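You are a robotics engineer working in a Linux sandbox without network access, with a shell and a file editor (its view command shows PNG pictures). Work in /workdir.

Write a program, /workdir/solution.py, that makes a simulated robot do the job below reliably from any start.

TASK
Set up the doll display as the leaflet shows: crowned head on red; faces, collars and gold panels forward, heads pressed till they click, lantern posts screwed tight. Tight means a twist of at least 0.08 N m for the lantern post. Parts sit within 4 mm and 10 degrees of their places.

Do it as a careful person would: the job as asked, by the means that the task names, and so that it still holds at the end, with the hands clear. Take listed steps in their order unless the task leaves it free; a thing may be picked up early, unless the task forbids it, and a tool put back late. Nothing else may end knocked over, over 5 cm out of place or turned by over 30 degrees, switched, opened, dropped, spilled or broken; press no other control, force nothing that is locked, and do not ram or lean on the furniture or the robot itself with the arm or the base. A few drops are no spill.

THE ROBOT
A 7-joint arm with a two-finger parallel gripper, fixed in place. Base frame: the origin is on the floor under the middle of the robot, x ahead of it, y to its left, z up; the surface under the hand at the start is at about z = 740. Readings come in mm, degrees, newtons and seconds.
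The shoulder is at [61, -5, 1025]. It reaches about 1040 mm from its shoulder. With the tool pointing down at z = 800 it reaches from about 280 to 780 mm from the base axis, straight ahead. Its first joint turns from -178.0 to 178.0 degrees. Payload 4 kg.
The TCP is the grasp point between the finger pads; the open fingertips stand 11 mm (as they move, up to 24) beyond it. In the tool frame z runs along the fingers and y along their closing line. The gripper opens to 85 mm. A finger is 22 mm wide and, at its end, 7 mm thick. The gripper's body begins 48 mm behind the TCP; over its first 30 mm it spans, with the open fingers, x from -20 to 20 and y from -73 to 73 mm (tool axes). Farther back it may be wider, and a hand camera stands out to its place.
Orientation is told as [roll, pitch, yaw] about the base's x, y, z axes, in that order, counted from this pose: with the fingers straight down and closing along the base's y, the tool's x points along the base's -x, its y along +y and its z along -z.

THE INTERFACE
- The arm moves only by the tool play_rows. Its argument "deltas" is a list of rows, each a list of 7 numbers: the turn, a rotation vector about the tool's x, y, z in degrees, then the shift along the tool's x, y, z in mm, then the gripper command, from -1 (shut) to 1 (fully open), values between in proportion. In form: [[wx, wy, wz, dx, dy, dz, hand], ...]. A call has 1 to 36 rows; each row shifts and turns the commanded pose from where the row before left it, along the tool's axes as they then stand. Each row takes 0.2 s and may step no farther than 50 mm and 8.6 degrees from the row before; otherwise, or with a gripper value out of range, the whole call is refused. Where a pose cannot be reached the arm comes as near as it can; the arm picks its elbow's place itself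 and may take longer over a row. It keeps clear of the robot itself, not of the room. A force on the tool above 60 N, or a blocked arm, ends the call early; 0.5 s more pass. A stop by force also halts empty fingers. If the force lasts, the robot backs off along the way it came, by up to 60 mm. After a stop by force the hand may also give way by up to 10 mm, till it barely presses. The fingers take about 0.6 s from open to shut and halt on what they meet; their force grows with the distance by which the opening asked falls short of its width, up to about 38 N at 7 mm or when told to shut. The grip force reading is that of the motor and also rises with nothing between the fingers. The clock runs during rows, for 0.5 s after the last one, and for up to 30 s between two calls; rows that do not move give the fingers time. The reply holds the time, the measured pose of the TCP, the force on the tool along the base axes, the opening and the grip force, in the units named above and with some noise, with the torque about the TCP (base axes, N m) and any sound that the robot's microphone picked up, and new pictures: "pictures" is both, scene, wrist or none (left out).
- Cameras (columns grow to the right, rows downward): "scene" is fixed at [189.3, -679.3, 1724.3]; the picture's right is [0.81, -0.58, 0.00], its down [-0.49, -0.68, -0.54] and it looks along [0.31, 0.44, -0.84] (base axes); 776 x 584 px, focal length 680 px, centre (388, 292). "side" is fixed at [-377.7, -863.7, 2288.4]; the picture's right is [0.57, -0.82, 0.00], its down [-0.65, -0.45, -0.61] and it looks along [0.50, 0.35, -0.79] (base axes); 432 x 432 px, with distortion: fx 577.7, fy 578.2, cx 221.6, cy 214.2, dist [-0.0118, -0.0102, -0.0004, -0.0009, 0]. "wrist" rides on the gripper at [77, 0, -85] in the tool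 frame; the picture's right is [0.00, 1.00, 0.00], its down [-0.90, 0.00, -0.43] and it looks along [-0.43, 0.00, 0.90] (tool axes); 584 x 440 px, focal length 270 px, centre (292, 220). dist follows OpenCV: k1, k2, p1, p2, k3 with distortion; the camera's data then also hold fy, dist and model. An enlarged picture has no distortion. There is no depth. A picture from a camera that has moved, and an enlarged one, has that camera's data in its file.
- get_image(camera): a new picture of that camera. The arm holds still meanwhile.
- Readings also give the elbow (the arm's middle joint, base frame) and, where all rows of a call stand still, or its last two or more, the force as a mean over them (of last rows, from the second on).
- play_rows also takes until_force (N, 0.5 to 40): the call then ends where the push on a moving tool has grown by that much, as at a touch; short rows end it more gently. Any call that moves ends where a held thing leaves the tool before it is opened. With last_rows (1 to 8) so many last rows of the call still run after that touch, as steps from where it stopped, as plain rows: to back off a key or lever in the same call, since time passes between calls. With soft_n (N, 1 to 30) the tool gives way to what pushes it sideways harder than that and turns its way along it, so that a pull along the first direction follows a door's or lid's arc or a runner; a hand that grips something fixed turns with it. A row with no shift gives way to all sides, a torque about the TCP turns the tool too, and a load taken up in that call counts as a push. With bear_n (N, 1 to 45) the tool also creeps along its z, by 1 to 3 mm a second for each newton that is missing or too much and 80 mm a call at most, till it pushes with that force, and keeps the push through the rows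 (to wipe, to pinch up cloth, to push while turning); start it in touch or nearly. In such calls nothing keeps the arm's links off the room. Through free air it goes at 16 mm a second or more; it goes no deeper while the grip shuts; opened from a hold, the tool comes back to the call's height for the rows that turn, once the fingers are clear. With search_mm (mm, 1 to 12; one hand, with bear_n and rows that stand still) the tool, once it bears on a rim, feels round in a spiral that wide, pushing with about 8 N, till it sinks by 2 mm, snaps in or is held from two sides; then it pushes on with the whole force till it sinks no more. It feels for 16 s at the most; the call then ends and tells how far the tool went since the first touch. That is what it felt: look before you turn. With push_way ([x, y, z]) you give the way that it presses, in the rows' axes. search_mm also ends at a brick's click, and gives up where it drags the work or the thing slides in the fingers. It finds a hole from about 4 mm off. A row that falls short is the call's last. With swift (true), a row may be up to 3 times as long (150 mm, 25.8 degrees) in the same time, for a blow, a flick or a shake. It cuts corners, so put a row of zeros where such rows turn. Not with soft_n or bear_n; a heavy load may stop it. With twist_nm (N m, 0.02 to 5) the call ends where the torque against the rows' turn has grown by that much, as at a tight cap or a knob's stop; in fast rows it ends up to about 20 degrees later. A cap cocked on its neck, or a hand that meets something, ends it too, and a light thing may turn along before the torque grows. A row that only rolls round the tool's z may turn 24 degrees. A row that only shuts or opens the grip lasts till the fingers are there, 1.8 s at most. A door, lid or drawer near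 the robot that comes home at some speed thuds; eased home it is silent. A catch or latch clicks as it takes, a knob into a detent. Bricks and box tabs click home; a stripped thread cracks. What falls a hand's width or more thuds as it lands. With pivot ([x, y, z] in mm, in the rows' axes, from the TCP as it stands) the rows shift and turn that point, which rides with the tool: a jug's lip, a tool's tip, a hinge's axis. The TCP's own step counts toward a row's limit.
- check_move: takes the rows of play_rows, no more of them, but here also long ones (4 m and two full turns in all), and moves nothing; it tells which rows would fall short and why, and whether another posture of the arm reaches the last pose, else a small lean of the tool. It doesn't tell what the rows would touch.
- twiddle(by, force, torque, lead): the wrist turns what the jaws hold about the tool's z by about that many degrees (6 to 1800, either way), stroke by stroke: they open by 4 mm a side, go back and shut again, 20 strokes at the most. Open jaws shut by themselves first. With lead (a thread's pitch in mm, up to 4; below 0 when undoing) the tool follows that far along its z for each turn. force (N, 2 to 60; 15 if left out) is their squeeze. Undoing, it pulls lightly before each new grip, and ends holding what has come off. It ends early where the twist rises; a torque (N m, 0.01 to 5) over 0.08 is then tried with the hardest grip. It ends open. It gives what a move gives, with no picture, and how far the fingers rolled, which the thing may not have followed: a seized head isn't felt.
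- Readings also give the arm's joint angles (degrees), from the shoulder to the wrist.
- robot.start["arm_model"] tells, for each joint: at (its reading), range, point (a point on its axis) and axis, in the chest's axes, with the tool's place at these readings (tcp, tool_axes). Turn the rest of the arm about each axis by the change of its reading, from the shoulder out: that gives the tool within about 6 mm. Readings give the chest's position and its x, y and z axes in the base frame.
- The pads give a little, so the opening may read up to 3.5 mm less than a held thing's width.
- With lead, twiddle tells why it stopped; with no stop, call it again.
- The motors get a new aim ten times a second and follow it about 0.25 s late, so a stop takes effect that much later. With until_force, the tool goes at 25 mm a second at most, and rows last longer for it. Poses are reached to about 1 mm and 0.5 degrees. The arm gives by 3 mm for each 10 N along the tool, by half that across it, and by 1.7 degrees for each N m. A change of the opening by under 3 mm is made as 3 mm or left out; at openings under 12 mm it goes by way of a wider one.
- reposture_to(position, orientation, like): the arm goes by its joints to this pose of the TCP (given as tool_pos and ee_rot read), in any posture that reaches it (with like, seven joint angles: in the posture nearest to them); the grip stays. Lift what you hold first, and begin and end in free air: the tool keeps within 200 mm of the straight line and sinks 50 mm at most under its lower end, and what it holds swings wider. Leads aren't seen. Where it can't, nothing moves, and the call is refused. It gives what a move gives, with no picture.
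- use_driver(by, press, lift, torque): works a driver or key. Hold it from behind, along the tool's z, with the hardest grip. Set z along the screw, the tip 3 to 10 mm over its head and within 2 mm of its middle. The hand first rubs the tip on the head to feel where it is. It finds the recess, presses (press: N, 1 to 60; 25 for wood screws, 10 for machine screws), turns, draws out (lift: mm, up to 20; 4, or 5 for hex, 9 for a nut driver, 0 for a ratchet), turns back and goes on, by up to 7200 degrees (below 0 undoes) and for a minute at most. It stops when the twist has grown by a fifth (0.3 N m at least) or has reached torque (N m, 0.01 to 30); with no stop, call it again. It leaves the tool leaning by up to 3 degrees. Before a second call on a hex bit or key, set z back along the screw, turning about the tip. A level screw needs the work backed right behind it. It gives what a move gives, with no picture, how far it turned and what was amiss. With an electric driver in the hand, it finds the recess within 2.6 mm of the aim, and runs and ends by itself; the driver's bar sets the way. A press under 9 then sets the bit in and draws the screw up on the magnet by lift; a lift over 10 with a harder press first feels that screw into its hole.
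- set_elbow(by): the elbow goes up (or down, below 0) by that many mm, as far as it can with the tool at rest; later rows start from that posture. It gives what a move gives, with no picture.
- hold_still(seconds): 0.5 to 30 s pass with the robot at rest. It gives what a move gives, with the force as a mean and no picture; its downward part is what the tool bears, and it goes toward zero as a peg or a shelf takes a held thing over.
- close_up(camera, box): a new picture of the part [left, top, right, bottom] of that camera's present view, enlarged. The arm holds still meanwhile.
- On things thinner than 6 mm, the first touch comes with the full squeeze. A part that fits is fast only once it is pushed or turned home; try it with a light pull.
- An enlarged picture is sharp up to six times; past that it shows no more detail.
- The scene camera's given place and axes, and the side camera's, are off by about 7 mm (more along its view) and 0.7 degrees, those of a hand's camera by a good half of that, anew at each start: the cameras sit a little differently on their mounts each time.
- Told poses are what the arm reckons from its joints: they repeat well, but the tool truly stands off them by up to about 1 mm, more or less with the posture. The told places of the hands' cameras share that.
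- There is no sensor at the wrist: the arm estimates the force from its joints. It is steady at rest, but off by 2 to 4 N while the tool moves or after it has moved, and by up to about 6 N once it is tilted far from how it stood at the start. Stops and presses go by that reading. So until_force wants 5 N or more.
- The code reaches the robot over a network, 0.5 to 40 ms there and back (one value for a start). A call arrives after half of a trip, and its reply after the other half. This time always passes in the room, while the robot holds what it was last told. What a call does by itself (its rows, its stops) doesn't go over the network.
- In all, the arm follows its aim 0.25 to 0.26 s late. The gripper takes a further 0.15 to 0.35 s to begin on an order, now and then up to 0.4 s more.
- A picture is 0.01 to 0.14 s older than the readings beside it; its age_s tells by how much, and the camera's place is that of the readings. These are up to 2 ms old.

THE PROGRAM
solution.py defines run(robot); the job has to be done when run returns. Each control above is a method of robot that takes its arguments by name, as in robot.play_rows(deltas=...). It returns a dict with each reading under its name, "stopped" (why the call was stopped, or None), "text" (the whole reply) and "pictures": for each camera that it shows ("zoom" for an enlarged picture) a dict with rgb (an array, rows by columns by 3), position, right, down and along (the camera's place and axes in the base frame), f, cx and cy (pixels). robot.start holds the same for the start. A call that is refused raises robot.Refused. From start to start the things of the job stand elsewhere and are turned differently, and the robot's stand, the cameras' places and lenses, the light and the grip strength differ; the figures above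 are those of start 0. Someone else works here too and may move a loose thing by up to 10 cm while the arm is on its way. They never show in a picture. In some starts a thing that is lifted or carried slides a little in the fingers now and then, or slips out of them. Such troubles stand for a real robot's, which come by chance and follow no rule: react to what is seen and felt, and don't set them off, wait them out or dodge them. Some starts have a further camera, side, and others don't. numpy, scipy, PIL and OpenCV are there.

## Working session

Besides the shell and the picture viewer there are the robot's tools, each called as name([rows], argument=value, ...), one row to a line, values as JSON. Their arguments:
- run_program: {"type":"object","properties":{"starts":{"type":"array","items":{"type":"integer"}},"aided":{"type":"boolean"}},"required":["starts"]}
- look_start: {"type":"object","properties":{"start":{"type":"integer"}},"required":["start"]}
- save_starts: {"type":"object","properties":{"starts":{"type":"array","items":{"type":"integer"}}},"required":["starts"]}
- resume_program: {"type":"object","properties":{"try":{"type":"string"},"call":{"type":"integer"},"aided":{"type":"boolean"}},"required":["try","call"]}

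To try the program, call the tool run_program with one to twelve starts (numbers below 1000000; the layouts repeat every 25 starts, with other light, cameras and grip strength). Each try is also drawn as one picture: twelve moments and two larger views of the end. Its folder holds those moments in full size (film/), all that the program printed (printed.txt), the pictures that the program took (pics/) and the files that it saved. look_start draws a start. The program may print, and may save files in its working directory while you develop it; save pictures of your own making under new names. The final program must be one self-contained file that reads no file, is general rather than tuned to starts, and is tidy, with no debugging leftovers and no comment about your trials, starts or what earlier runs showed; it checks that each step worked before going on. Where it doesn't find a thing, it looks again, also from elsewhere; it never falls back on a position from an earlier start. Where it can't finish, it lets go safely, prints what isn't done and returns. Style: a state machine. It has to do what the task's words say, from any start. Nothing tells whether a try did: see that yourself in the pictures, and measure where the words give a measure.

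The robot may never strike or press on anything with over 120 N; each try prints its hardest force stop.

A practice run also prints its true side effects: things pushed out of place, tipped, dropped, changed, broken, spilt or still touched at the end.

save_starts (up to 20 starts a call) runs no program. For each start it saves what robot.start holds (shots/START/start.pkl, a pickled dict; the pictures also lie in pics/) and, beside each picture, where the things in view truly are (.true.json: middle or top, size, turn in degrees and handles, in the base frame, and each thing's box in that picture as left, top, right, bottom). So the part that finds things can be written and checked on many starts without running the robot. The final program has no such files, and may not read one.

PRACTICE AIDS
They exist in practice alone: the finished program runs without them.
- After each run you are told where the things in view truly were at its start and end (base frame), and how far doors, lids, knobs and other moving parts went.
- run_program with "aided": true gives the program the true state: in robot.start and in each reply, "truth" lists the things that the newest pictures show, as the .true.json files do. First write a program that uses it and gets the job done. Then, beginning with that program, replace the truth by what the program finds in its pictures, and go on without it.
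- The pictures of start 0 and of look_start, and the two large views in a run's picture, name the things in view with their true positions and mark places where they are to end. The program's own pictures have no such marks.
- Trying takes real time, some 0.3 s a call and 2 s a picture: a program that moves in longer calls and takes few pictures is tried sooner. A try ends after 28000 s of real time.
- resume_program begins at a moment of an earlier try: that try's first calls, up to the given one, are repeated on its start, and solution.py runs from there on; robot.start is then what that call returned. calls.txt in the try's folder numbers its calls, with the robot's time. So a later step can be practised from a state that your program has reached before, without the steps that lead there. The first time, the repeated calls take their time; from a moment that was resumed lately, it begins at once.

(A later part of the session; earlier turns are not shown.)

```bash
cd /workdir && cat src/a_geometry.py src/b_parts.py
```

```text
"""Sets up the doll display as the leaflet shows.

All parts are found by fitting their models to pictures of the hand camera.
Lengths are in mm and angles in degrees; a pose is a 4 x 4 matrix in the base frame.
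"""
import itertools
from dataclasses import dataclass

import cv2
import numpy as np
from scipy import ndimage
from scipy.optimize import least_squares
from scipy.sparse.csgraph import dijkstra
from scipy.spatial import KDTree
from scipy.spatial.distance import cdist
from scipy.spatial.transform import Rotation

TABLE_Z = 740.0
UP = np.array([0.0, 0.0, 1.0])


# ---------------------------------------------------------------------------- poses

def turn(axis, degrees):
    """The pose that turns about a coordinate axis; or the poses of many such turns."""
    c, s = np.cos(np.radians(degrees)), np.sin(np.radians(degrees))
    i, j = {"x": (1, 2), "y": (2, 0), "z": (0, 1)}[axis]
    pose = np.eye(4) + np.zeros(np.shape(c) + (1, 1))
    pose[..., i, i], pose[..., i, j], pose[..., j, i], pose[..., j, j] = c, -s, s, c
    return pose


def shift(x, y=0.0, z=0.0):
    pose = np.eye(4)
    pose[:3, 3] = x, y, z
    return pose


def motion(step):
    """The pose of a shift (step[:3]) and a rotation vector (step[3:]); or the poses of many such steps."""
    step = np.asarray(step, float)
    pose = np.tile(np.eye(4), step.shape[:-1] + (1, 1))
    pose[..., :3, :3] = Rotation.from_rotvec(step[..., 3:], degrees=True).as_matrix()
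    pose[..., :3, 3] = step[..., :3]
    return pose


def nudged(pose, step):
    """The pose shifted along, and turned in place about, the base axes."""
    out = pose.copy()
    out[:3, :3] = motion(step)[:3, :3] @ pose[:3, :3]
    out[:3, 3] += step[:3]
    return out


def difference(pose, origin):
    """The step with which nudged() takes origin to pose."""
    rotation = Rotation.from_matrix(pose[:3, :3] @ origin[:3, :3].T)
    return np.r_[pose[:3, 3] - origin[:3, 3], rotation.as_rotvec(degrees=True)]


def inverse(pose):
    return np.linalg.inv(pose)


def apply(pose, points):
    return np.asarray(points, float) @ pose[:3, :3].T + pose[:3, 3]


def unit(vectors):
    return vectors / np.maximum(np.linalg.norm(vectors, axis=-1, keepdims=True), 1e-9)


def angle_between(a, b):
    return np.degrees(np.arccos(np.clip(unit(a) @ unit(b), -1, 1)))


def heading(vector):
    return np.degrees(np.arctan2(*np.asarray(vector).T[1::-1])).T


def lean(pose):
    return angle_between(pose[..., :3, 2], UP)


def wrap(degrees, period=360.0):
    return (degrees + period / 2) % period - period / 2


# ---------------------------------------------------------------------------- solids

def outline(corners, spacing=2.0, closed=True):
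    """Points along a polygon, clear of its corners, and their tangents."""
    corners = np.asarray(corners, float)
    ends = np.roll(corners, -1, axis=0)
    points, tangents = [], []
    for a, b in list(zip(corners, ends))[:None if closed else -1]:
        count = int(np.clip(np.linalg.norm(b - a) / spacing, 5, 40))
        points.append(a + np.outer(np.arange(1, count + 1) / (count + 1), b - a))
        tangents.append(np.tile(unit(b - a), (count, 1)))
    return np.vstack(points), np.vstack(tangents)


def rectangle(width, depth, pose):
    return outline(apply(pose, [(x * width / 2, y * depth / 2, 0) for x, y in ((-1, -1), (1, -1), (1, 1), (-1, 1))]))


def circle(radius, pose):
    angles = np.linspace(0, 2 * np.pi, int(np.clip(4 * radius, 24, 60)), endpoint=False)
    spokes = np.c_[np.cos(angles), np.sin(angles), 0 * angles]
    return apply(pose, radius * spokes), np.cross(UP, spokes) @ pose[:3, :3].T


class Box:
    """A block that stands on the origin of its pose."""

    def __init__(self, size, material, pose=np.eye(4), crisp=True):
        self.half = np.asarray(size, float) / 2
        self.material, self.crisp = material, crisp
        self.pose = pose @ shift(0, 0, self.half[2])
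        self.local = inverse(self.pose)
        self.centre, self.radius = self.pose[:3, 3], np.linalg.norm(self.half)
        self.corners = self.half * np.array(list(itertools.product((-1, 1), repeat=3)))

    def contains(self, points):
        return (np.abs(apply(self.local, points)) < self.half - 0.3).all(axis=-1)

    def surface(self, spacing):
        """Rows of point, normal and area; and the material of each row."""
        rows = []
        for k in range(3):
            i, j = (k + 1) % 3, (k + 2) % 3
            counts = np.ceil(2 * self.half / spacing).astype(int)
            u, v = np.meshgrid(*[((np.arange(counts[n]) + 0.5) / counts[n] * 2 - 1) * self.half[n] for n in (i, j)])
            for side in (-1, 1):
                face = np.zeros((u.size, 7))
                face[:, i], face[:, j], face[:, k], face[:, 3 + k] = u.ravel(), v.ravel(), side * self.half[k], side
                face[:, 6] = 4 * self.half[i] * self.half[j] / u.size
                rows.append(face)
        rows = np.vstack(rows)
        rows[:, :3], rows[:, 3:6] = apply(self.pose, rows[:, :3]), rows[:, 3:6] @ self.pose[:3, :3].T
        return rows, [self.material] * len(rows)

    def edges(self, eye):
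        x, y, z = self.half
        lines = [rectangle(2 * x, 2 * y, self.pose @ shift(0, 0, h)) for h in (-z, z)]
        return lines + [outline(apply(self.pose, [(i, j, -z), (i, j, z)]), closed=False) for i in (-x, x) for j in (-y, y)]


class Lathe:
    """A solid of revolution. Each row of its profile, from the bottom up, is a radius, a height
    and the material of the band that begins there."""

    def __init__(self, profile, pose=np.eye(4), crisp=True):
        self.corners = np.array([row[:2] for row in profile], float)
        self.materials = [row[2] for row in profile[:-1]]
        self.pose, self.local, self.crisp = pose, inverse(pose), crisp
        along = unit(np.diff(self.corners, axis=0))
        self.normals = np.c_[along[:, 1], -along[:, 0]]
        low, high = self.corners[:, 1].min(), self.corners[:, 1].max()
        self.centre = apply(pose, [0, 0, (low + high) / 2])
        self.radius = np.hypot(self.corners[:, 0].max(), (high - low) / 2)
        self.rim = self.bands(2.0)

    def contains(self, points):
        local = apply(self.local, points)
        return np.hypot(local[..., 0], local[..., 1]) + 0.3 < np.interp(
            local[..., 2], self.corners[:, 1] + np.linspace(0.3, -0.3, len(self.corners)) * (self.corners[:, 0] == 0),
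            self.corners[:, 0], left=0, right=0)

    def bands(self, spacing):
        """Rows of radius, height, normal (two columns), length and band along the profile."""
        rows = []
        for k, (a, b) in enumerate(zip(self.corners, self.corners[1:])):
            length = np.linalg.norm(b - a)
            count = int(np.ceil(length / spacing))
            rows += [[*(a + (b - a) * (n + 0.5) / count), *self.normals[k], length / count, k] for n in range(count)]
        return np.array(rows)

    def surface(self, spacing):
        rows, materials = [], []
        for r, z, out, up, length, band in self.bands(spacing):
            count = int(np.ceil(2 * np.pi * r / spacing))
            angles = (np.arange(count) + z) * 2 * np.pi / count
            c, s, one = np.cos(angles), np.sin(angles), np.ones(count)
            rows.append(np.c_[r * c, r * s, z * one, out * c, out * s, up * one, 2 * np.pi * r * length / count * one])
            materials += [self.materials[int(band)]] * count
        rows = np.vstack(rows)
        rows[:, :3], rows[:, 3:6] = apply(self.pose, rows[:, :3]), rows[:, 3:6] @ self.pose[:3, :3].T
        return rows, materials

    def edges(self, eye):
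        """The sharp rings, and the limb as it is seen from the eye."""
        sharp = np.sum(self.normals[1:] * self.normals[:-1], axis=1) < 0.9
        lines = [circle(r, self.pose @ shift(0, 0, z)) for r, z in self.corners[1:-1][sharp]]
        eye = apply(self.local, eye)
        angles = np.linspace(0, 2 * np.pi, 61)[:, None]
        r, z, out, up = self.rim[:, :4].T
        c, s, one = np.cos(angles), np.sin(angles), np.ones_like(angles)
        grid = np.stack([r * c, r * s, z * one, out * c, out * s, up * one], axis=-1)
        facing = np.sum(grid[..., 3:] * (eye - grid[..., :3]), axis=-1)
        smooth = np.sum(self.rim[1:, 2:4] * self.rim[:-1, 2:4], axis=1) >= 0.9
        for a, b, allowed in ((np.s_[:-1], np.s_[1:], True), (np.s_[:, :-1], np.s_[:, 1:], smooth)):
            crossing = (facing[a] * facing[b] < 0) & allowed
            share = (facing[a][crossing] / (facing[a] - facing[b])[crossing])[:, None]
            limb = grid[a][crossing] * (1 - share) + grid[b][crossing] * share
            tangents = unit(np.cross(limb[:, 3:], eye - limb[:, :3]))
            lines.append((apply(self.pose, limb[:, :3]), tangents @ self.pose[:3, :3].T))
        return lines


def rod(radius, height, material, pose=np.eye(4), chamfer=0.01, crisp=True):
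    return Lathe([(0, 0, material), (radius, 0, material), (radius, height - chamfer, material),
                  (radius - chamfer, height, material), (0, height, material)], pose, crisp)


def arc(radius, half_height, centre, low, high, material, count=14):
    """The profile of a spheroid between two heights."""
    angles = np.linspace(*np.arcsin(np.clip((np.array([low, high]) - centre) / half_height, -1, 1)), count + 1)
    return [(round(radius * np.cos(a), 6), centre + half_height * np.sin(a), material) for a in angles]


def hidden(solids, points, eye):
    """Which points have one of the solids between them and the eye."""
    behind = np.zeros(len(points), bool)
    rays, lengths = unit(eye - points), np.linalg.norm(eye - points, axis=1)
    for solid in solids:
        nearest = np.sum((solid.centre - points) * rays, axis=1)
        miss = np.linalg.norm(points + nearest[:, None] * rays - solid.centre, axis=1)
        near = ~behind & (miss < solid.radius) & (nearest > -solid.radius)
        if near.any():
            first = np.maximum(nearest[near] - solid.radius, 0.8)
            last = np.minimum(nearest[near] + solid.radius, lengths[near])
            steps = first[:, None] + np.outer(last - first, np.linspace(0, 1, 40) ** 1.3)
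            behind[near] = solid.contains(points[near, None] + steps[..., None] * rays[near, None]).any(axis=1)
    return behind


class Shape:
    """A rigid thing: solids, printed or cut lines (marks), and a paint that overrides materials."""

    def __init__(self, solids, marks=(), paint=None):
        self.solids, self.marks, self.paint = solids, list(marks), paint
        self.sampled = {}
        points = self.surface(4.0)[0]
        self.bounds = np.array([points.min(axis=0), points.max(axis=0)])
        self.centre = self.bounds.mean(axis=0)
        self.radius = np.linalg.norm(points - self.centre, axis=1).max()
        self.hull = points[np.unique((points @ np.array(list(itertools.product(range(-2, 3), repeat=3))).T).argmax(axis=0))]

    def edges(self, eye):
        """The points and tangents of the edges that show from the eye."""
        lines = self.marks + [line for solid in self.solids if solid.crisp for line in solid.edges(eye)]
        points, tangents = (np.vstack(column) for column in zip(*lines))
        shown = ~hidden(self.solids, points, eye)
        return points[shown], tangents[shown]

    def surface(self, spacing):
        """Points, normals, areas and materials of the outer surface."""
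        if spacing not in self.sampled:
            patches = [solid.surface(spacing) for solid in self.solids]
            rows = np.vstack([patch[0] for patch in patches])
            materials = np.array(sum((patch[1] for patch in patches), []), object)
            outer = ~np.any([solid.contains(rows[:, :3] + 0.8 * rows[:, 3:6]) for solid in self.solids], axis=0)
            rows, materials = rows[outer], materials[outer]
            if self.paint:
                self.paint(*rows[:, :3].T, materials)
            self.sampled[spacing] = rows[:, :3], rows[:, 3:6], rows[:, 6], materials
        return self.sampled[spacing]


# ---------------------------------------------------------------------------- the kit
# A part's origin is the middle of the face that it is seated on; z is up and -y is its front.

def bearing(x, y):
    """The angle round a part, counted from its front."""
    return np.degrees(np.arctan2(x, -y))


def curve(points):
    points = np.asarray(points, float)
    return points, unit(np.gradient(points, axis=0))


def around(radius, angle, z):
    """The points at these radii, bearings and heights."""
    radius, angle, z = np.broadcast_arrays(radius, np.radians(angle), z)
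    return np.c_[radius * np.sin(angle), -radius * np.cos(angle), z]


def bore(radius, chamfer, height):
    """The marks of a chamfered round hole through a part."""
    rings = (radius + chamfer, 0), (radius, 0.85), (radius, height - 0.85), (radius + chamfer, height)
    return [circle(r, shift(0, 0, z)) for r, z in rings]


def square_bore(width, height):
    return [rectangle(width, width, shift(0, 0, z)) for z in (0, height)]


def tub_shape():
    def paint(x, y, z, material):
        material[np.hypot(x, y) < 4.2] = "any"

    hoops = [circle(14 + 3 * z / 26, shift(0, 0, z)) for z in (4.7, 6.3, 18.7, 20.3)]
    wall = Lathe([(0, 0, "wood"), (14, 0, "wood"), (17, 26, "wood"), (0, 26, "wood")])
    return Shape([wall], bore(4.2, 1.05, 26) + hoops, paint)


def post_shape():
    return Shape([Lathe([(0, 0, "black"), (12.35, 0, "black"), (12.35, 7.5, "black"), (9.15, 13.7, "black"),
                         (6.7, 13.7, "black"), (6.7, 58, "gold"), (10.8, 64, "gold"), (2.85, 64, "gold"),
                         (2.85, 82.9, "gold"), (2.05, 83.7, "gold"), (0, 83.7, "gold")])])


def mat_shape():
    def paint(x, y, z, material):
        material[(abs(y) > 23.7) | (np.maximum(abs(x), abs(y)) < 4.5)] = "any"

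    return Shape([Box((69.6, 47.6, 13.7), "rush")], square_bore(8.85, 13.7), paint)


def body_shape(cloth):
    def girth(z):
        return 25.9 * np.sqrt(1 - ((z - 14) / 31) ** 2)

    def collar(angle):
        return 27.5 + 14 * abs(angle) / 87

    def paint(x, y, z, material):
        angle = bearing(x, y)
        robe = material == cloth
        material[robe & (abs(angle) < 45) & (z < 22)] = "any"
        material[robe & (abs(angle) < 87) & (abs(z - collar(angle) + 3.7) < 1.2)] = "gold"
        material[robe & (abs(angle) < 87) & (abs(z - collar(angle)) < 1.2)] = "white"
        material[np.maximum(abs(x), abs(y)) < 4.3] = "any"

    heights = np.linspace(16, 41, 22)
    seams = [curve(around(girth(heights) + 0.3, angle + np.degrees(side / girth(heights)), heights))
             for angle in (-150, -90, 90, 150) for side in (-0.55, 0.55)]
    robe = Lathe([(0, 0, "any")] + arc(25.9, 23, 14, 0, 14, cloth, 5)[:-1] + arc(25.9, 31, 14, 14, 42.9, cloth)[:-1]
                 + [(9.3, 43.2, "wood"), (0, 43.2, "wood")])
    return Shape([robe], square_bore(8.55, 43.2) + seams, paint)


def head_shape(headgear, nape):
    """nape is the height at which the hair ends behind."""
    def girth(z):
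        return np.sqrt(14.7 ** 2 - (z - 15.8) ** 2)

    def paint(x, y, z, material):
        material[(material == "black") & (z < np.where(abs(bearing(x, y)) < 62, 21.7, nape))] = "white"

    heights = np.linspace(nape + 1, 21, 14)
    hairline = [curve(around(girth(heights), side, heights)) for side in (-62, 62)]
    hairline += [curve(around(girth(21.7), np.linspace(-58, 58, 24), 21.7))]
    if nape > 4:
        hairline += [curve(around(girth(nape), np.linspace(66, 294, 36), nape))]
    neck = Lathe([(0, -13.5, "wood"), (3.2, -13.5, "wood"), (4, -12.5, "wood"), (4, 0, "white"), (8, 0, "white"),
                  (8, 3.2, "white"), (0, 3.2, "white")])
    return Shape([neck, Lathe(arc(14.7, 14.7, 15.8, 1.1, 30.5, "black", 20))] + headgear, hairline, paint)


def crown():
    spikes = rod(7.5, 7, "any", shift(0, 0, 35.2), crisp=False)
    return [Lathe([(0, 29, "gold"), (6.2, 29, "gold"), (8.75, 35.2, "gold"), (0, 35.2, "gold")]), spikes]


def cap():
    tail = Box((7, 2.2, 19), "black", shift(0, 5, 33.4))
    return [Lathe([(0, 29, "black"), (7, 29, "black"), (5.3, 36, "black"), (0, 36, "black")]), tail]


def globe_shape():
    def paint(x, y, z, material):
        material[np.hypot(x, y) < 4] = "any"

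    paper = Lathe([(0, 0, "white")] + arc(21, 21, 17, 0, 34, "white") + [(0, 34, "white")])
    return Shape([paper], bore(3.35, 1.05, 34), paint)


def tree_shape(leaves):
    return Shape([rod(3.9, 31, "bark"), Lathe(arc(20, 20, 49.5, 29.5, 69.5, leaves, 20))])


def panel_shape():
    def paint(x, y, z, material):
        material[(y < -2.8) & (abs(x) < 37.1) & (abs(z - 62.2) < 57.8)] = "gilt"

    return Shape([Box((81.7, 5.8, 124.5), "black")], [rectangle(74.2, 115.6, shift(0, -2.95, 62.2) @ turn("x", 90))], paint)


STUDS = [shift(x, -8) for x in (-133, 133)]
DOWELS = [shift(x, -60) for x in (-82, 82)]
PEGS = [shift(x, 8) for x in (-42, 42)]
SLOTS = [shift(0, 72), shift(-87.75, 56.05) @ turn("z", 20), shift(87.75, 56.05) @ turn("z", -20)]
BLOCK_HOLES = [shift(x, y, 20) for x in (-30, 30) for y in (-30, 30)]
RACK_SLOTS = [shift(0, y, 4) for y in (-50, 0, 50)]


def plinth_shape():
    """The origin is the middle of the felt."""
    def paint(x, y, z, material):
        material[(abs(z) < 0.1) & (abs(x) < 154) & (abs(y) < 84)] = "felt"

    solids = [Box((320, 180, 24), "black", shift(0, 0, -24), crisp=False)]
    solids += [rod(3, 11.6, "gold", stud, 0.9) for stud in STUDS] + [rod(4, 9.2, "wood", dowel, 0.7) for dowel in DOWELS]
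    solids += [Box((8.4, 8.4, 30), "wood", peg) for peg in PEGS] + [Box((90, 16, 15.3), "black", slot) for slot in SLOTS]
    return Shape(solids, [rectangle(308, 168.2, np.eye(4))], paint)


def leaflet_shape():
    """The origin is the middle of the lower edge."""
    def paint(x, y, z, material):
        material[(z > 14) & (z < 75) & (abs(x) < 60) | (z > 14) & (z < 60) & (abs(x + 135) < 40)] = "any"
        material[(x > 78) & (x < 200) & (z > 10) & (z < 66) & (y < z * np.tan(np.radians(30.5)) + 1)] = "felt"

    board = Box((420, 12, 300), "white", turn("x", -30.5) @ shift(0, 6), crisp=False)
    return Shape([board], [rectangle(420, 300, turn("x", 59.5) @ shift(0, 150))], paint)


@dataclass(frozen=True)
class Grip:
    """A way to pinch a part across its axis."""
    height: float
    width: float
    depths: tuple                  # how far the fingertips may pass the axis, the best first
    yaws: tuple = ()               # of the tool about the part's axis; any if none is given
    pitches: tuple = (0, 135)      # the least and the most between the tool's axis and the part's
    cants: tuple = (0,)            # of the closing line, out of the plane across the part's axis
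    cost: float = 0

    def tool(self, yaw, pitch, cant=0):
        """The tool's pose in the part's frame."""
        depth = shift(0, 0, self.depths[0] - fingertip(self.width))
        return shift(0, 0, self.height) @ turn("z", yaw) @ turn("x", cant) @ turn("y", pitch) @ FLIP @ depth


@dataclass(eq=False)
class Kind:
    name: str
    shape: Shape
    colour: str                    # the material by which it is spotted
    period: float = 0              # the turn after which it looks the same; 0 if it is round
    grips: tuple = ()
    lead: float = 0                # how far above its seat it meets what holds it
    rests: tuple = (np.eye(4),)    # how it can lie on a flat top
    usual: int = 1                 # how many of these ways, counted from the first, it comes in
    proud: float = 0               # how far above its seat it stands till it is pressed or screwed
    plain: float = 1               # the share of its surface that is free of ornaments

    def __post_init__(self):
        points, _, areas, materials = self.shape.surface(4.0)
        self.patch = np.average(points, axis=0, weights=areas * (materials == self.colour))
        self.patch_radius = np.sqrt(areas[materials == self.colour].sum()) / 3


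@dataclass(eq=False)
class Thing:
    kind: Kind
    place: np.ndarray = None       # its pose in the frame of its holder, or in the base frame; None if unknown
    holder: object = None          # the thing or the arm that it moves with

    @property
    def known(self):
        return self.place is not None and getattr(self.holder, "known", True)

    @property
    def pose(self):
        return self.place if self.holder is None else self.holder.pose @ self.place

    @pose.setter
    def pose(self, pose):
        self.place = pose if self.holder is None else inverse(self.holder.pose) @ pose

    @property
    def centre(self):
        return apply(self.pose, self.kind.shape.centre)

    def hand_over(self, holder):
        pose, self.holder = self.pose, holder
        self.pose = pose


def lying(tilt, height, radius, roll=0.0):
    """A part tipped by an angle, with its axis this radius above the top at this height on it."""
    return shift(0, 0, radius) @ turn("x", tilt) @ shift(0, 0, -height) @ turn("z", roll)


def body_kind(name, cloth):
    return Kind(name, body_shape(cloth), cloth, 360, (Grip(14, 51.8, (10, 7, 4)),), 18.5,
                (np.eye(4), lying(180, 21.6, 21.6), lying(90, 14, 25.9)), plain=0.6)


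def head_kind(name, shape):
    rests = tuple(lying(tilt, 15.8, 14.7, roll) for tilt in (90, 70, 110) for roll in range(90, 450, 45))
    return Kind(name, shape, "black", 360, (Grip(15.8, 29.4, (12, 8, 5, 3), cants=(0, 15, -15, 30, -30)),), 13.5, rests, 8, 4.5)


def tree_kind(name, leaves):
    return Kind(name, tree_shape(leaves), leaves, 0, (Grip(49.5, 40, (15, 10, 6)),), 16.8,
                (np.eye(4), lying(71, 49.5, 20)), plain=0.85)


PLINTH = Kind("plinth", plinth_shape(), "felt", 360, rests=(shift(0, 0, 24),))
LEAFLET = Kind("leaflet", leaflet_shape(), "felt", 360)
BLOCK = Kind("block", Shape([Box((110, 110, 20), "wood")], [circle(4.45, hole) for hole in BLOCK_HOLES]), "wood", 90)
RACK = Kind("rack", Shape([Box((106.6, 136.3, 26), "wood")]), "wood", 360)
TUB = Kind("tub", tub_shape(), "wood", 0, (Grip(24, 34, (18, 14, 10, 6)),), 9.2,
           (np.eye(4), lying(180, 13, 13), lying(83.4, 13, 15.4)))
POST = Kind("lantern post", post_shape(), "black", 0,
            (Grip(63, 21.6, (10, 6), pitches=(0, 40)), Grip(3.75, 24.7, (9, 6, 3), pitches=(75, 105), cost=4),
             *[Grip(height, 13.4, (10, 6, 4, 2), pitches=(32, 135), cost=cost) for height, cost in ((27, 2), (46, 2), (38, 1))]), 11.6,
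            (lying(91.3, 38, 11.5), np.eye(4)), proud=4.5)
MAT = Kind("mat", mat_shape(), "rush", 180,
           (Grip(7, 47.6, (4.5, 2, 0, -2), (0, 180)), Grip(7, 69.6, (4.5, 2, 0, -2), (90, 270), cost=1)), 32,
           (np.eye(4), lying(90, 6.85, 23.8)))
BLUE_BODY, RED_BODY = body_kind("blue body", "blue"), body_kind("red body", "red")
CAPPED_HEAD = head_kind("capped head", head_shape(cap(), 9.7))
CROWNED_HEAD = head_kind("crowned head", head_shape(crown(), 3.2))
GLOBE = Kind("lantern globe", globe_shape(), "white", 0, (Grip(17, 42, (13, 10, 7)),), 19.7, (np.eye(4), lying(90, 17, 21)))
GREEN_TREE, PINK_TREE = tree_kind("green tree", "green"), tree_kind("pink tree", "pink")
PANEL = Kind("screen panel", panel_shape(), "black", 360,
             (Grip(108, 5.8, (10,), (0, 180)), Grip(108, 81.7, (8, 0), (90, 270), cost=2)), 15,
             (lying(90, 62, 2.9), lying(-90, 62, 2.9)))

HEADS = (CAPPED_HEAD, CROWNED_HEAD)
TREES = (GREEN_TREE, PINK_TREE)

# The parts in the order of the leaflet's steps, with their places on the plinth.
LEAFLET_ORDER = [
    *[(TUB, seat) for seat in DOWELS],
    *[(POST, seat) for seat in STUDS],
    *[(MAT, seat) for seat in PEGS],
    *[(kind, shift(0, 0, 13.7) @ seat) for kind, seat in zip((BLUE_BODY, RED_BODY), PEGS)],
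    *[(kind, shift(0, 0, 56.9) @ seat) for kind, seat in zip(HEADS, PEGS)],
    *[(GLOBE, shift(0, 0, 64) @ seat) for seat in STUDS],
    *[(kind, shift(0, 0, 9.2) @ seat) for kind, seat in zip(TREES, DOWELS)],
    *[(PANEL, seat) for seat in SLOTS],
]


def alike(kind, pose):
    """Poses in which a part looks the same."""
    return [pose @ turn("z", angle) for angle in np.arange(0, 360, kind.period or 15)]


def matched(kind, pose, reference):
    """Of the poses in which a part looks the same, the one that is nearest to the reference."""
    between = inverse(pose) @ reference
    angle = heading([between[0, 0] + between[1, 1], between[1, 0] - between[0, 1]])
    return pose @ turn("z", angle - (wrap(angle, kind.period) if kind.period else 0))


def mismatch(kind, pose, reference):
    """The distance and the angle between two poses of a part, as far as they show."""
    middles = [apply(p, (0, 0, kind.shape.centre[2])) for p in (pose, reference)]
    return np.linalg.norm(np.subtract(*middles)), np.linalg.norm(difference(matched(kind, pose, reference), reference)[3:])
```

```bash
cd /workdir && cat src/c_arm.py
```

```text
# ---------------------------------------------------------------------------- the arm
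# A posture holds the joints 1, 2, 4, 5, 6 and 7, with the elbow in the arm's upright plane.

SHOULDER = np.array([60.0, 0.0, 1024.7])
UPPER_ARM, FOREARM, WRIST = 420.8, 314.3, 309.5
LIMITS = np.array([[-110, 0, 11, -125, 14, -172], [130, 110, 138, 125, 110, 172]], float)
FULL_GAP = 85.0
FOREARM_BOX = np.array([[(-48, 0, -FOREARM), (48, 48, 0)]])
FLIP = turn("y", 180)
CAMERA = shift(77, 0, -85) @ turn("y", -25.52) @ turn("z", 90)


class Trouble(Exception):
    """A step did not go as it should."""


def tool_at(point, yaw, pitch=0.0):
    """The tool's pose; with a positive pitch the fingers swing toward the camera's side."""
    return shift(*point) @ turn("z", yaw) @ turn("y", pitch) @ FLIP


def raised(pose, height):
    return shift(0, 0, height) @ pose


def posture(pose):
    """The posture that gives this pose of the tool, or comes nearest to it; or those of many poses."""
    wrist = pose[..., :3, 3] - WRIST * pose[..., :3, 2] - SHOULDER
    span = np.clip(np.linalg.norm(wrist, axis=-1), UPPER_ARM - FOREARM + 1, UPPER_ARM + FOREARM - 1e-3)
    swing = heading(wrist)
    elbow = np.degrees(np.arccos((span ** 2 - UPPER_ARM ** 2 - FOREARM ** 2) / (2 * UPPER_ARM * FOREARM)))
    lift = np.degrees(np.arctan2(np.hypot(wrist[..., 0], wrist[..., 1]), wrist[..., 2])
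                      - np.arccos((UPPER_ARM ** 2 + span ** 2 - FOREARM ** 2) / (2 * UPPER_ARM * span)))
    hand = turn("y", -lift - elbow) @ turn("z", -swing) @ pose
    return np.stack([swing, lift, elbow, -heading(hand[..., 2]), lean(hand), -heading(hand[..., 2, :2] * [1, -1])], axis=-1)


def forearm_pose(q):
    return shift(*SHOULDER) @ turn("z", q[0]) @ turn("y", q[1]) @ shift(0, 0, UPPER_ARM) @ turn("y", q[2]) @ shift(0, 0, FOREARM)


def tool_pose(q):
    return forearm_pose(q) @ turn("z", -q[3]) @ turn("y", q[4]) @ turn("z", 180 - q[5]) @ shift(0, 0, WRIST)


def strain(pose):
    """How near a pose comes to the joints' limits; infinite beyond them."""
    share = np.abs(2 * (posture(pose) - LIMITS[0]) / (LIMITS[1] - LIMITS[0]) - 1)
    return np.where(share.max(axis=-1) > 1, np.inf, np.sum(share[..., 2:] ** 4 + 1.5 * share[..., 2:] ** 16, axis=-1))


def fingertip(gap):
    """How far the fingertips stand beyond the TCP."""
    return np.sqrt(57.15 ** 2 - (37.6 - (FULL_GAP - gap) / 2) ** 2) - 32


def hand_boxes(gap):
    """The hand as boxes (low and high corner) in the tool's frame; all are mirrored in y."""
    y, z = gap / 2, fingertip(gap)
    return np.array([[(-11, y, z - 38), (11, y + 7.5, z)],
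                     [(-13, y + 4, z - 38), (13, y + 14, z - 9)],
                     [(-20, y + 2, z - 58), (20, y + 33, z - 37)],
                     [(-22, 0, -105), (22, 62 + gap / 6, z - 52)],
                     [(-64, 0, -140), (46, 44, -78)],
                     [(46, 0, -125), (106, 20, -74)],
                     [(40, 0, -205), (92, 53, -130)],
                     [(-58, 0, -370), (58, 58, -130)]], float)


class Arm:
    """Moves the robot by poses, and keeps its latest readings."""

    def __init__(self, robot):
        self.robot, self.opening, self.clicked = robot, FULL_GAP, False
        self.read(robot.start)
        self.aim = self.pose

    def read(self, reply):
        self.reply, self.gap, self.joints = reply, reply["finger_gap"], np.array(reply["joint angles"])
        self.clicked |= any(sound in str(reply.get("heard")) for sound in ("snap", "click"))
        self.pose = shift(*reply["tool_pos"])
        self.pose[:3, :3] = Rotation.from_euler("xyz", reply["ee_rot"], degrees=True).as_matrix() @ FLIP[:3, :3]

    def follow(self, path, stride=48.0, sweep=8.4, rest=0, **options):
        """Goes straight from pose to pose. False if a force or a twist ended the move early."""
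        rows, at, hand = [], self.aim, float(2 * self.opening / FULL_GAP - 1)
        for pose in path:
            step = difference(pose, at)
            count = int(max(np.linalg.norm(step[:3]) / stride, np.linalg.norm(step[3:]) / sweep)) + 1
            for _ in range(count):
                local = step.reshape(2, 3)[::-1] @ at[:3, :3] / count
                rows.append(local.ravel().tolist() + [hand])
                at = nudged(at, step / count)
        rows += [[0.0] * 6 + [hand]] * rest
        for first in range(0, len(rows), 36):
            self.read(self.robot.play_rows(deltas=rows[first:first + 36], **options))
            short = any(key.startswith("out of reach") for key in self.reply)
            if short or self.reply["stopped"]:
                self.aim = self.pose
                if short:
                    raise Trouble("a pose was out of reach")
                return False
        # The robot does not tell its commanded pose, so the one kept here is drawn toward the readings.
        self.aim = nudged(at, (1.0 if "bear_n" in options else 0.25) * difference(self.pose, at))
        return True

    def go(self, pose, **options):
        return self.follow([pose], **options)

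    def settle(self, pose, **options):
        """Goes to a pose, and corrects what it misses it by."""
        self.go(pose, **options)
        if np.abs(difference(self.pose, pose)).max() > 0.5:
            self.aim = self.pose
            self.go(pose)

    def set_fingers(self, gap, rest=1):
        self.opening = min(gap, FULL_GAP)
        self.follow([], rest=rest)

    def twist(self, point):
        """The torque on the tool about the vertical through a point."""
        return (self.reply["torque"] + np.cross(self.pose[:3, 3] - point, self.reply["contact_force"]) / 1000)[2]

    def straighten(self):
        """Brings the elbow back into the arm's upright plane."""
        if np.abs(self.joints[4:] - posture(self.pose)[3:]).max() > 22:
            self.read(self.robot.set_elbow(by=200))
            self.aim = self.pose

    def picture(self, box=None):
        """A picture of the hand camera, or an enlarged part of one."""
        reply = self.robot.get_image(camera="wrist") if box is None else self.robot.close_up(camera="wrist", box=box)
        if "tool_pos" in reply:
            self.read(reply)
        return reply["pictures"]["wrist" if box is None else "zoom"]

    def reposture(self, pose):
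        """Goes to a pose by the joints, into its plain posture."""
        orientation = Rotation.from_matrix((pose @ FLIP)[:3, :3]).as_euler("xyz", degrees=True)
        self.read(self.robot.reposture_to(position=pose[:3, 3].tolist(), orientation=orientation.tolist(),
                                          like=np.insert(posture(pose), 2, 0).tolist()))
        self.aim = self.pose
```

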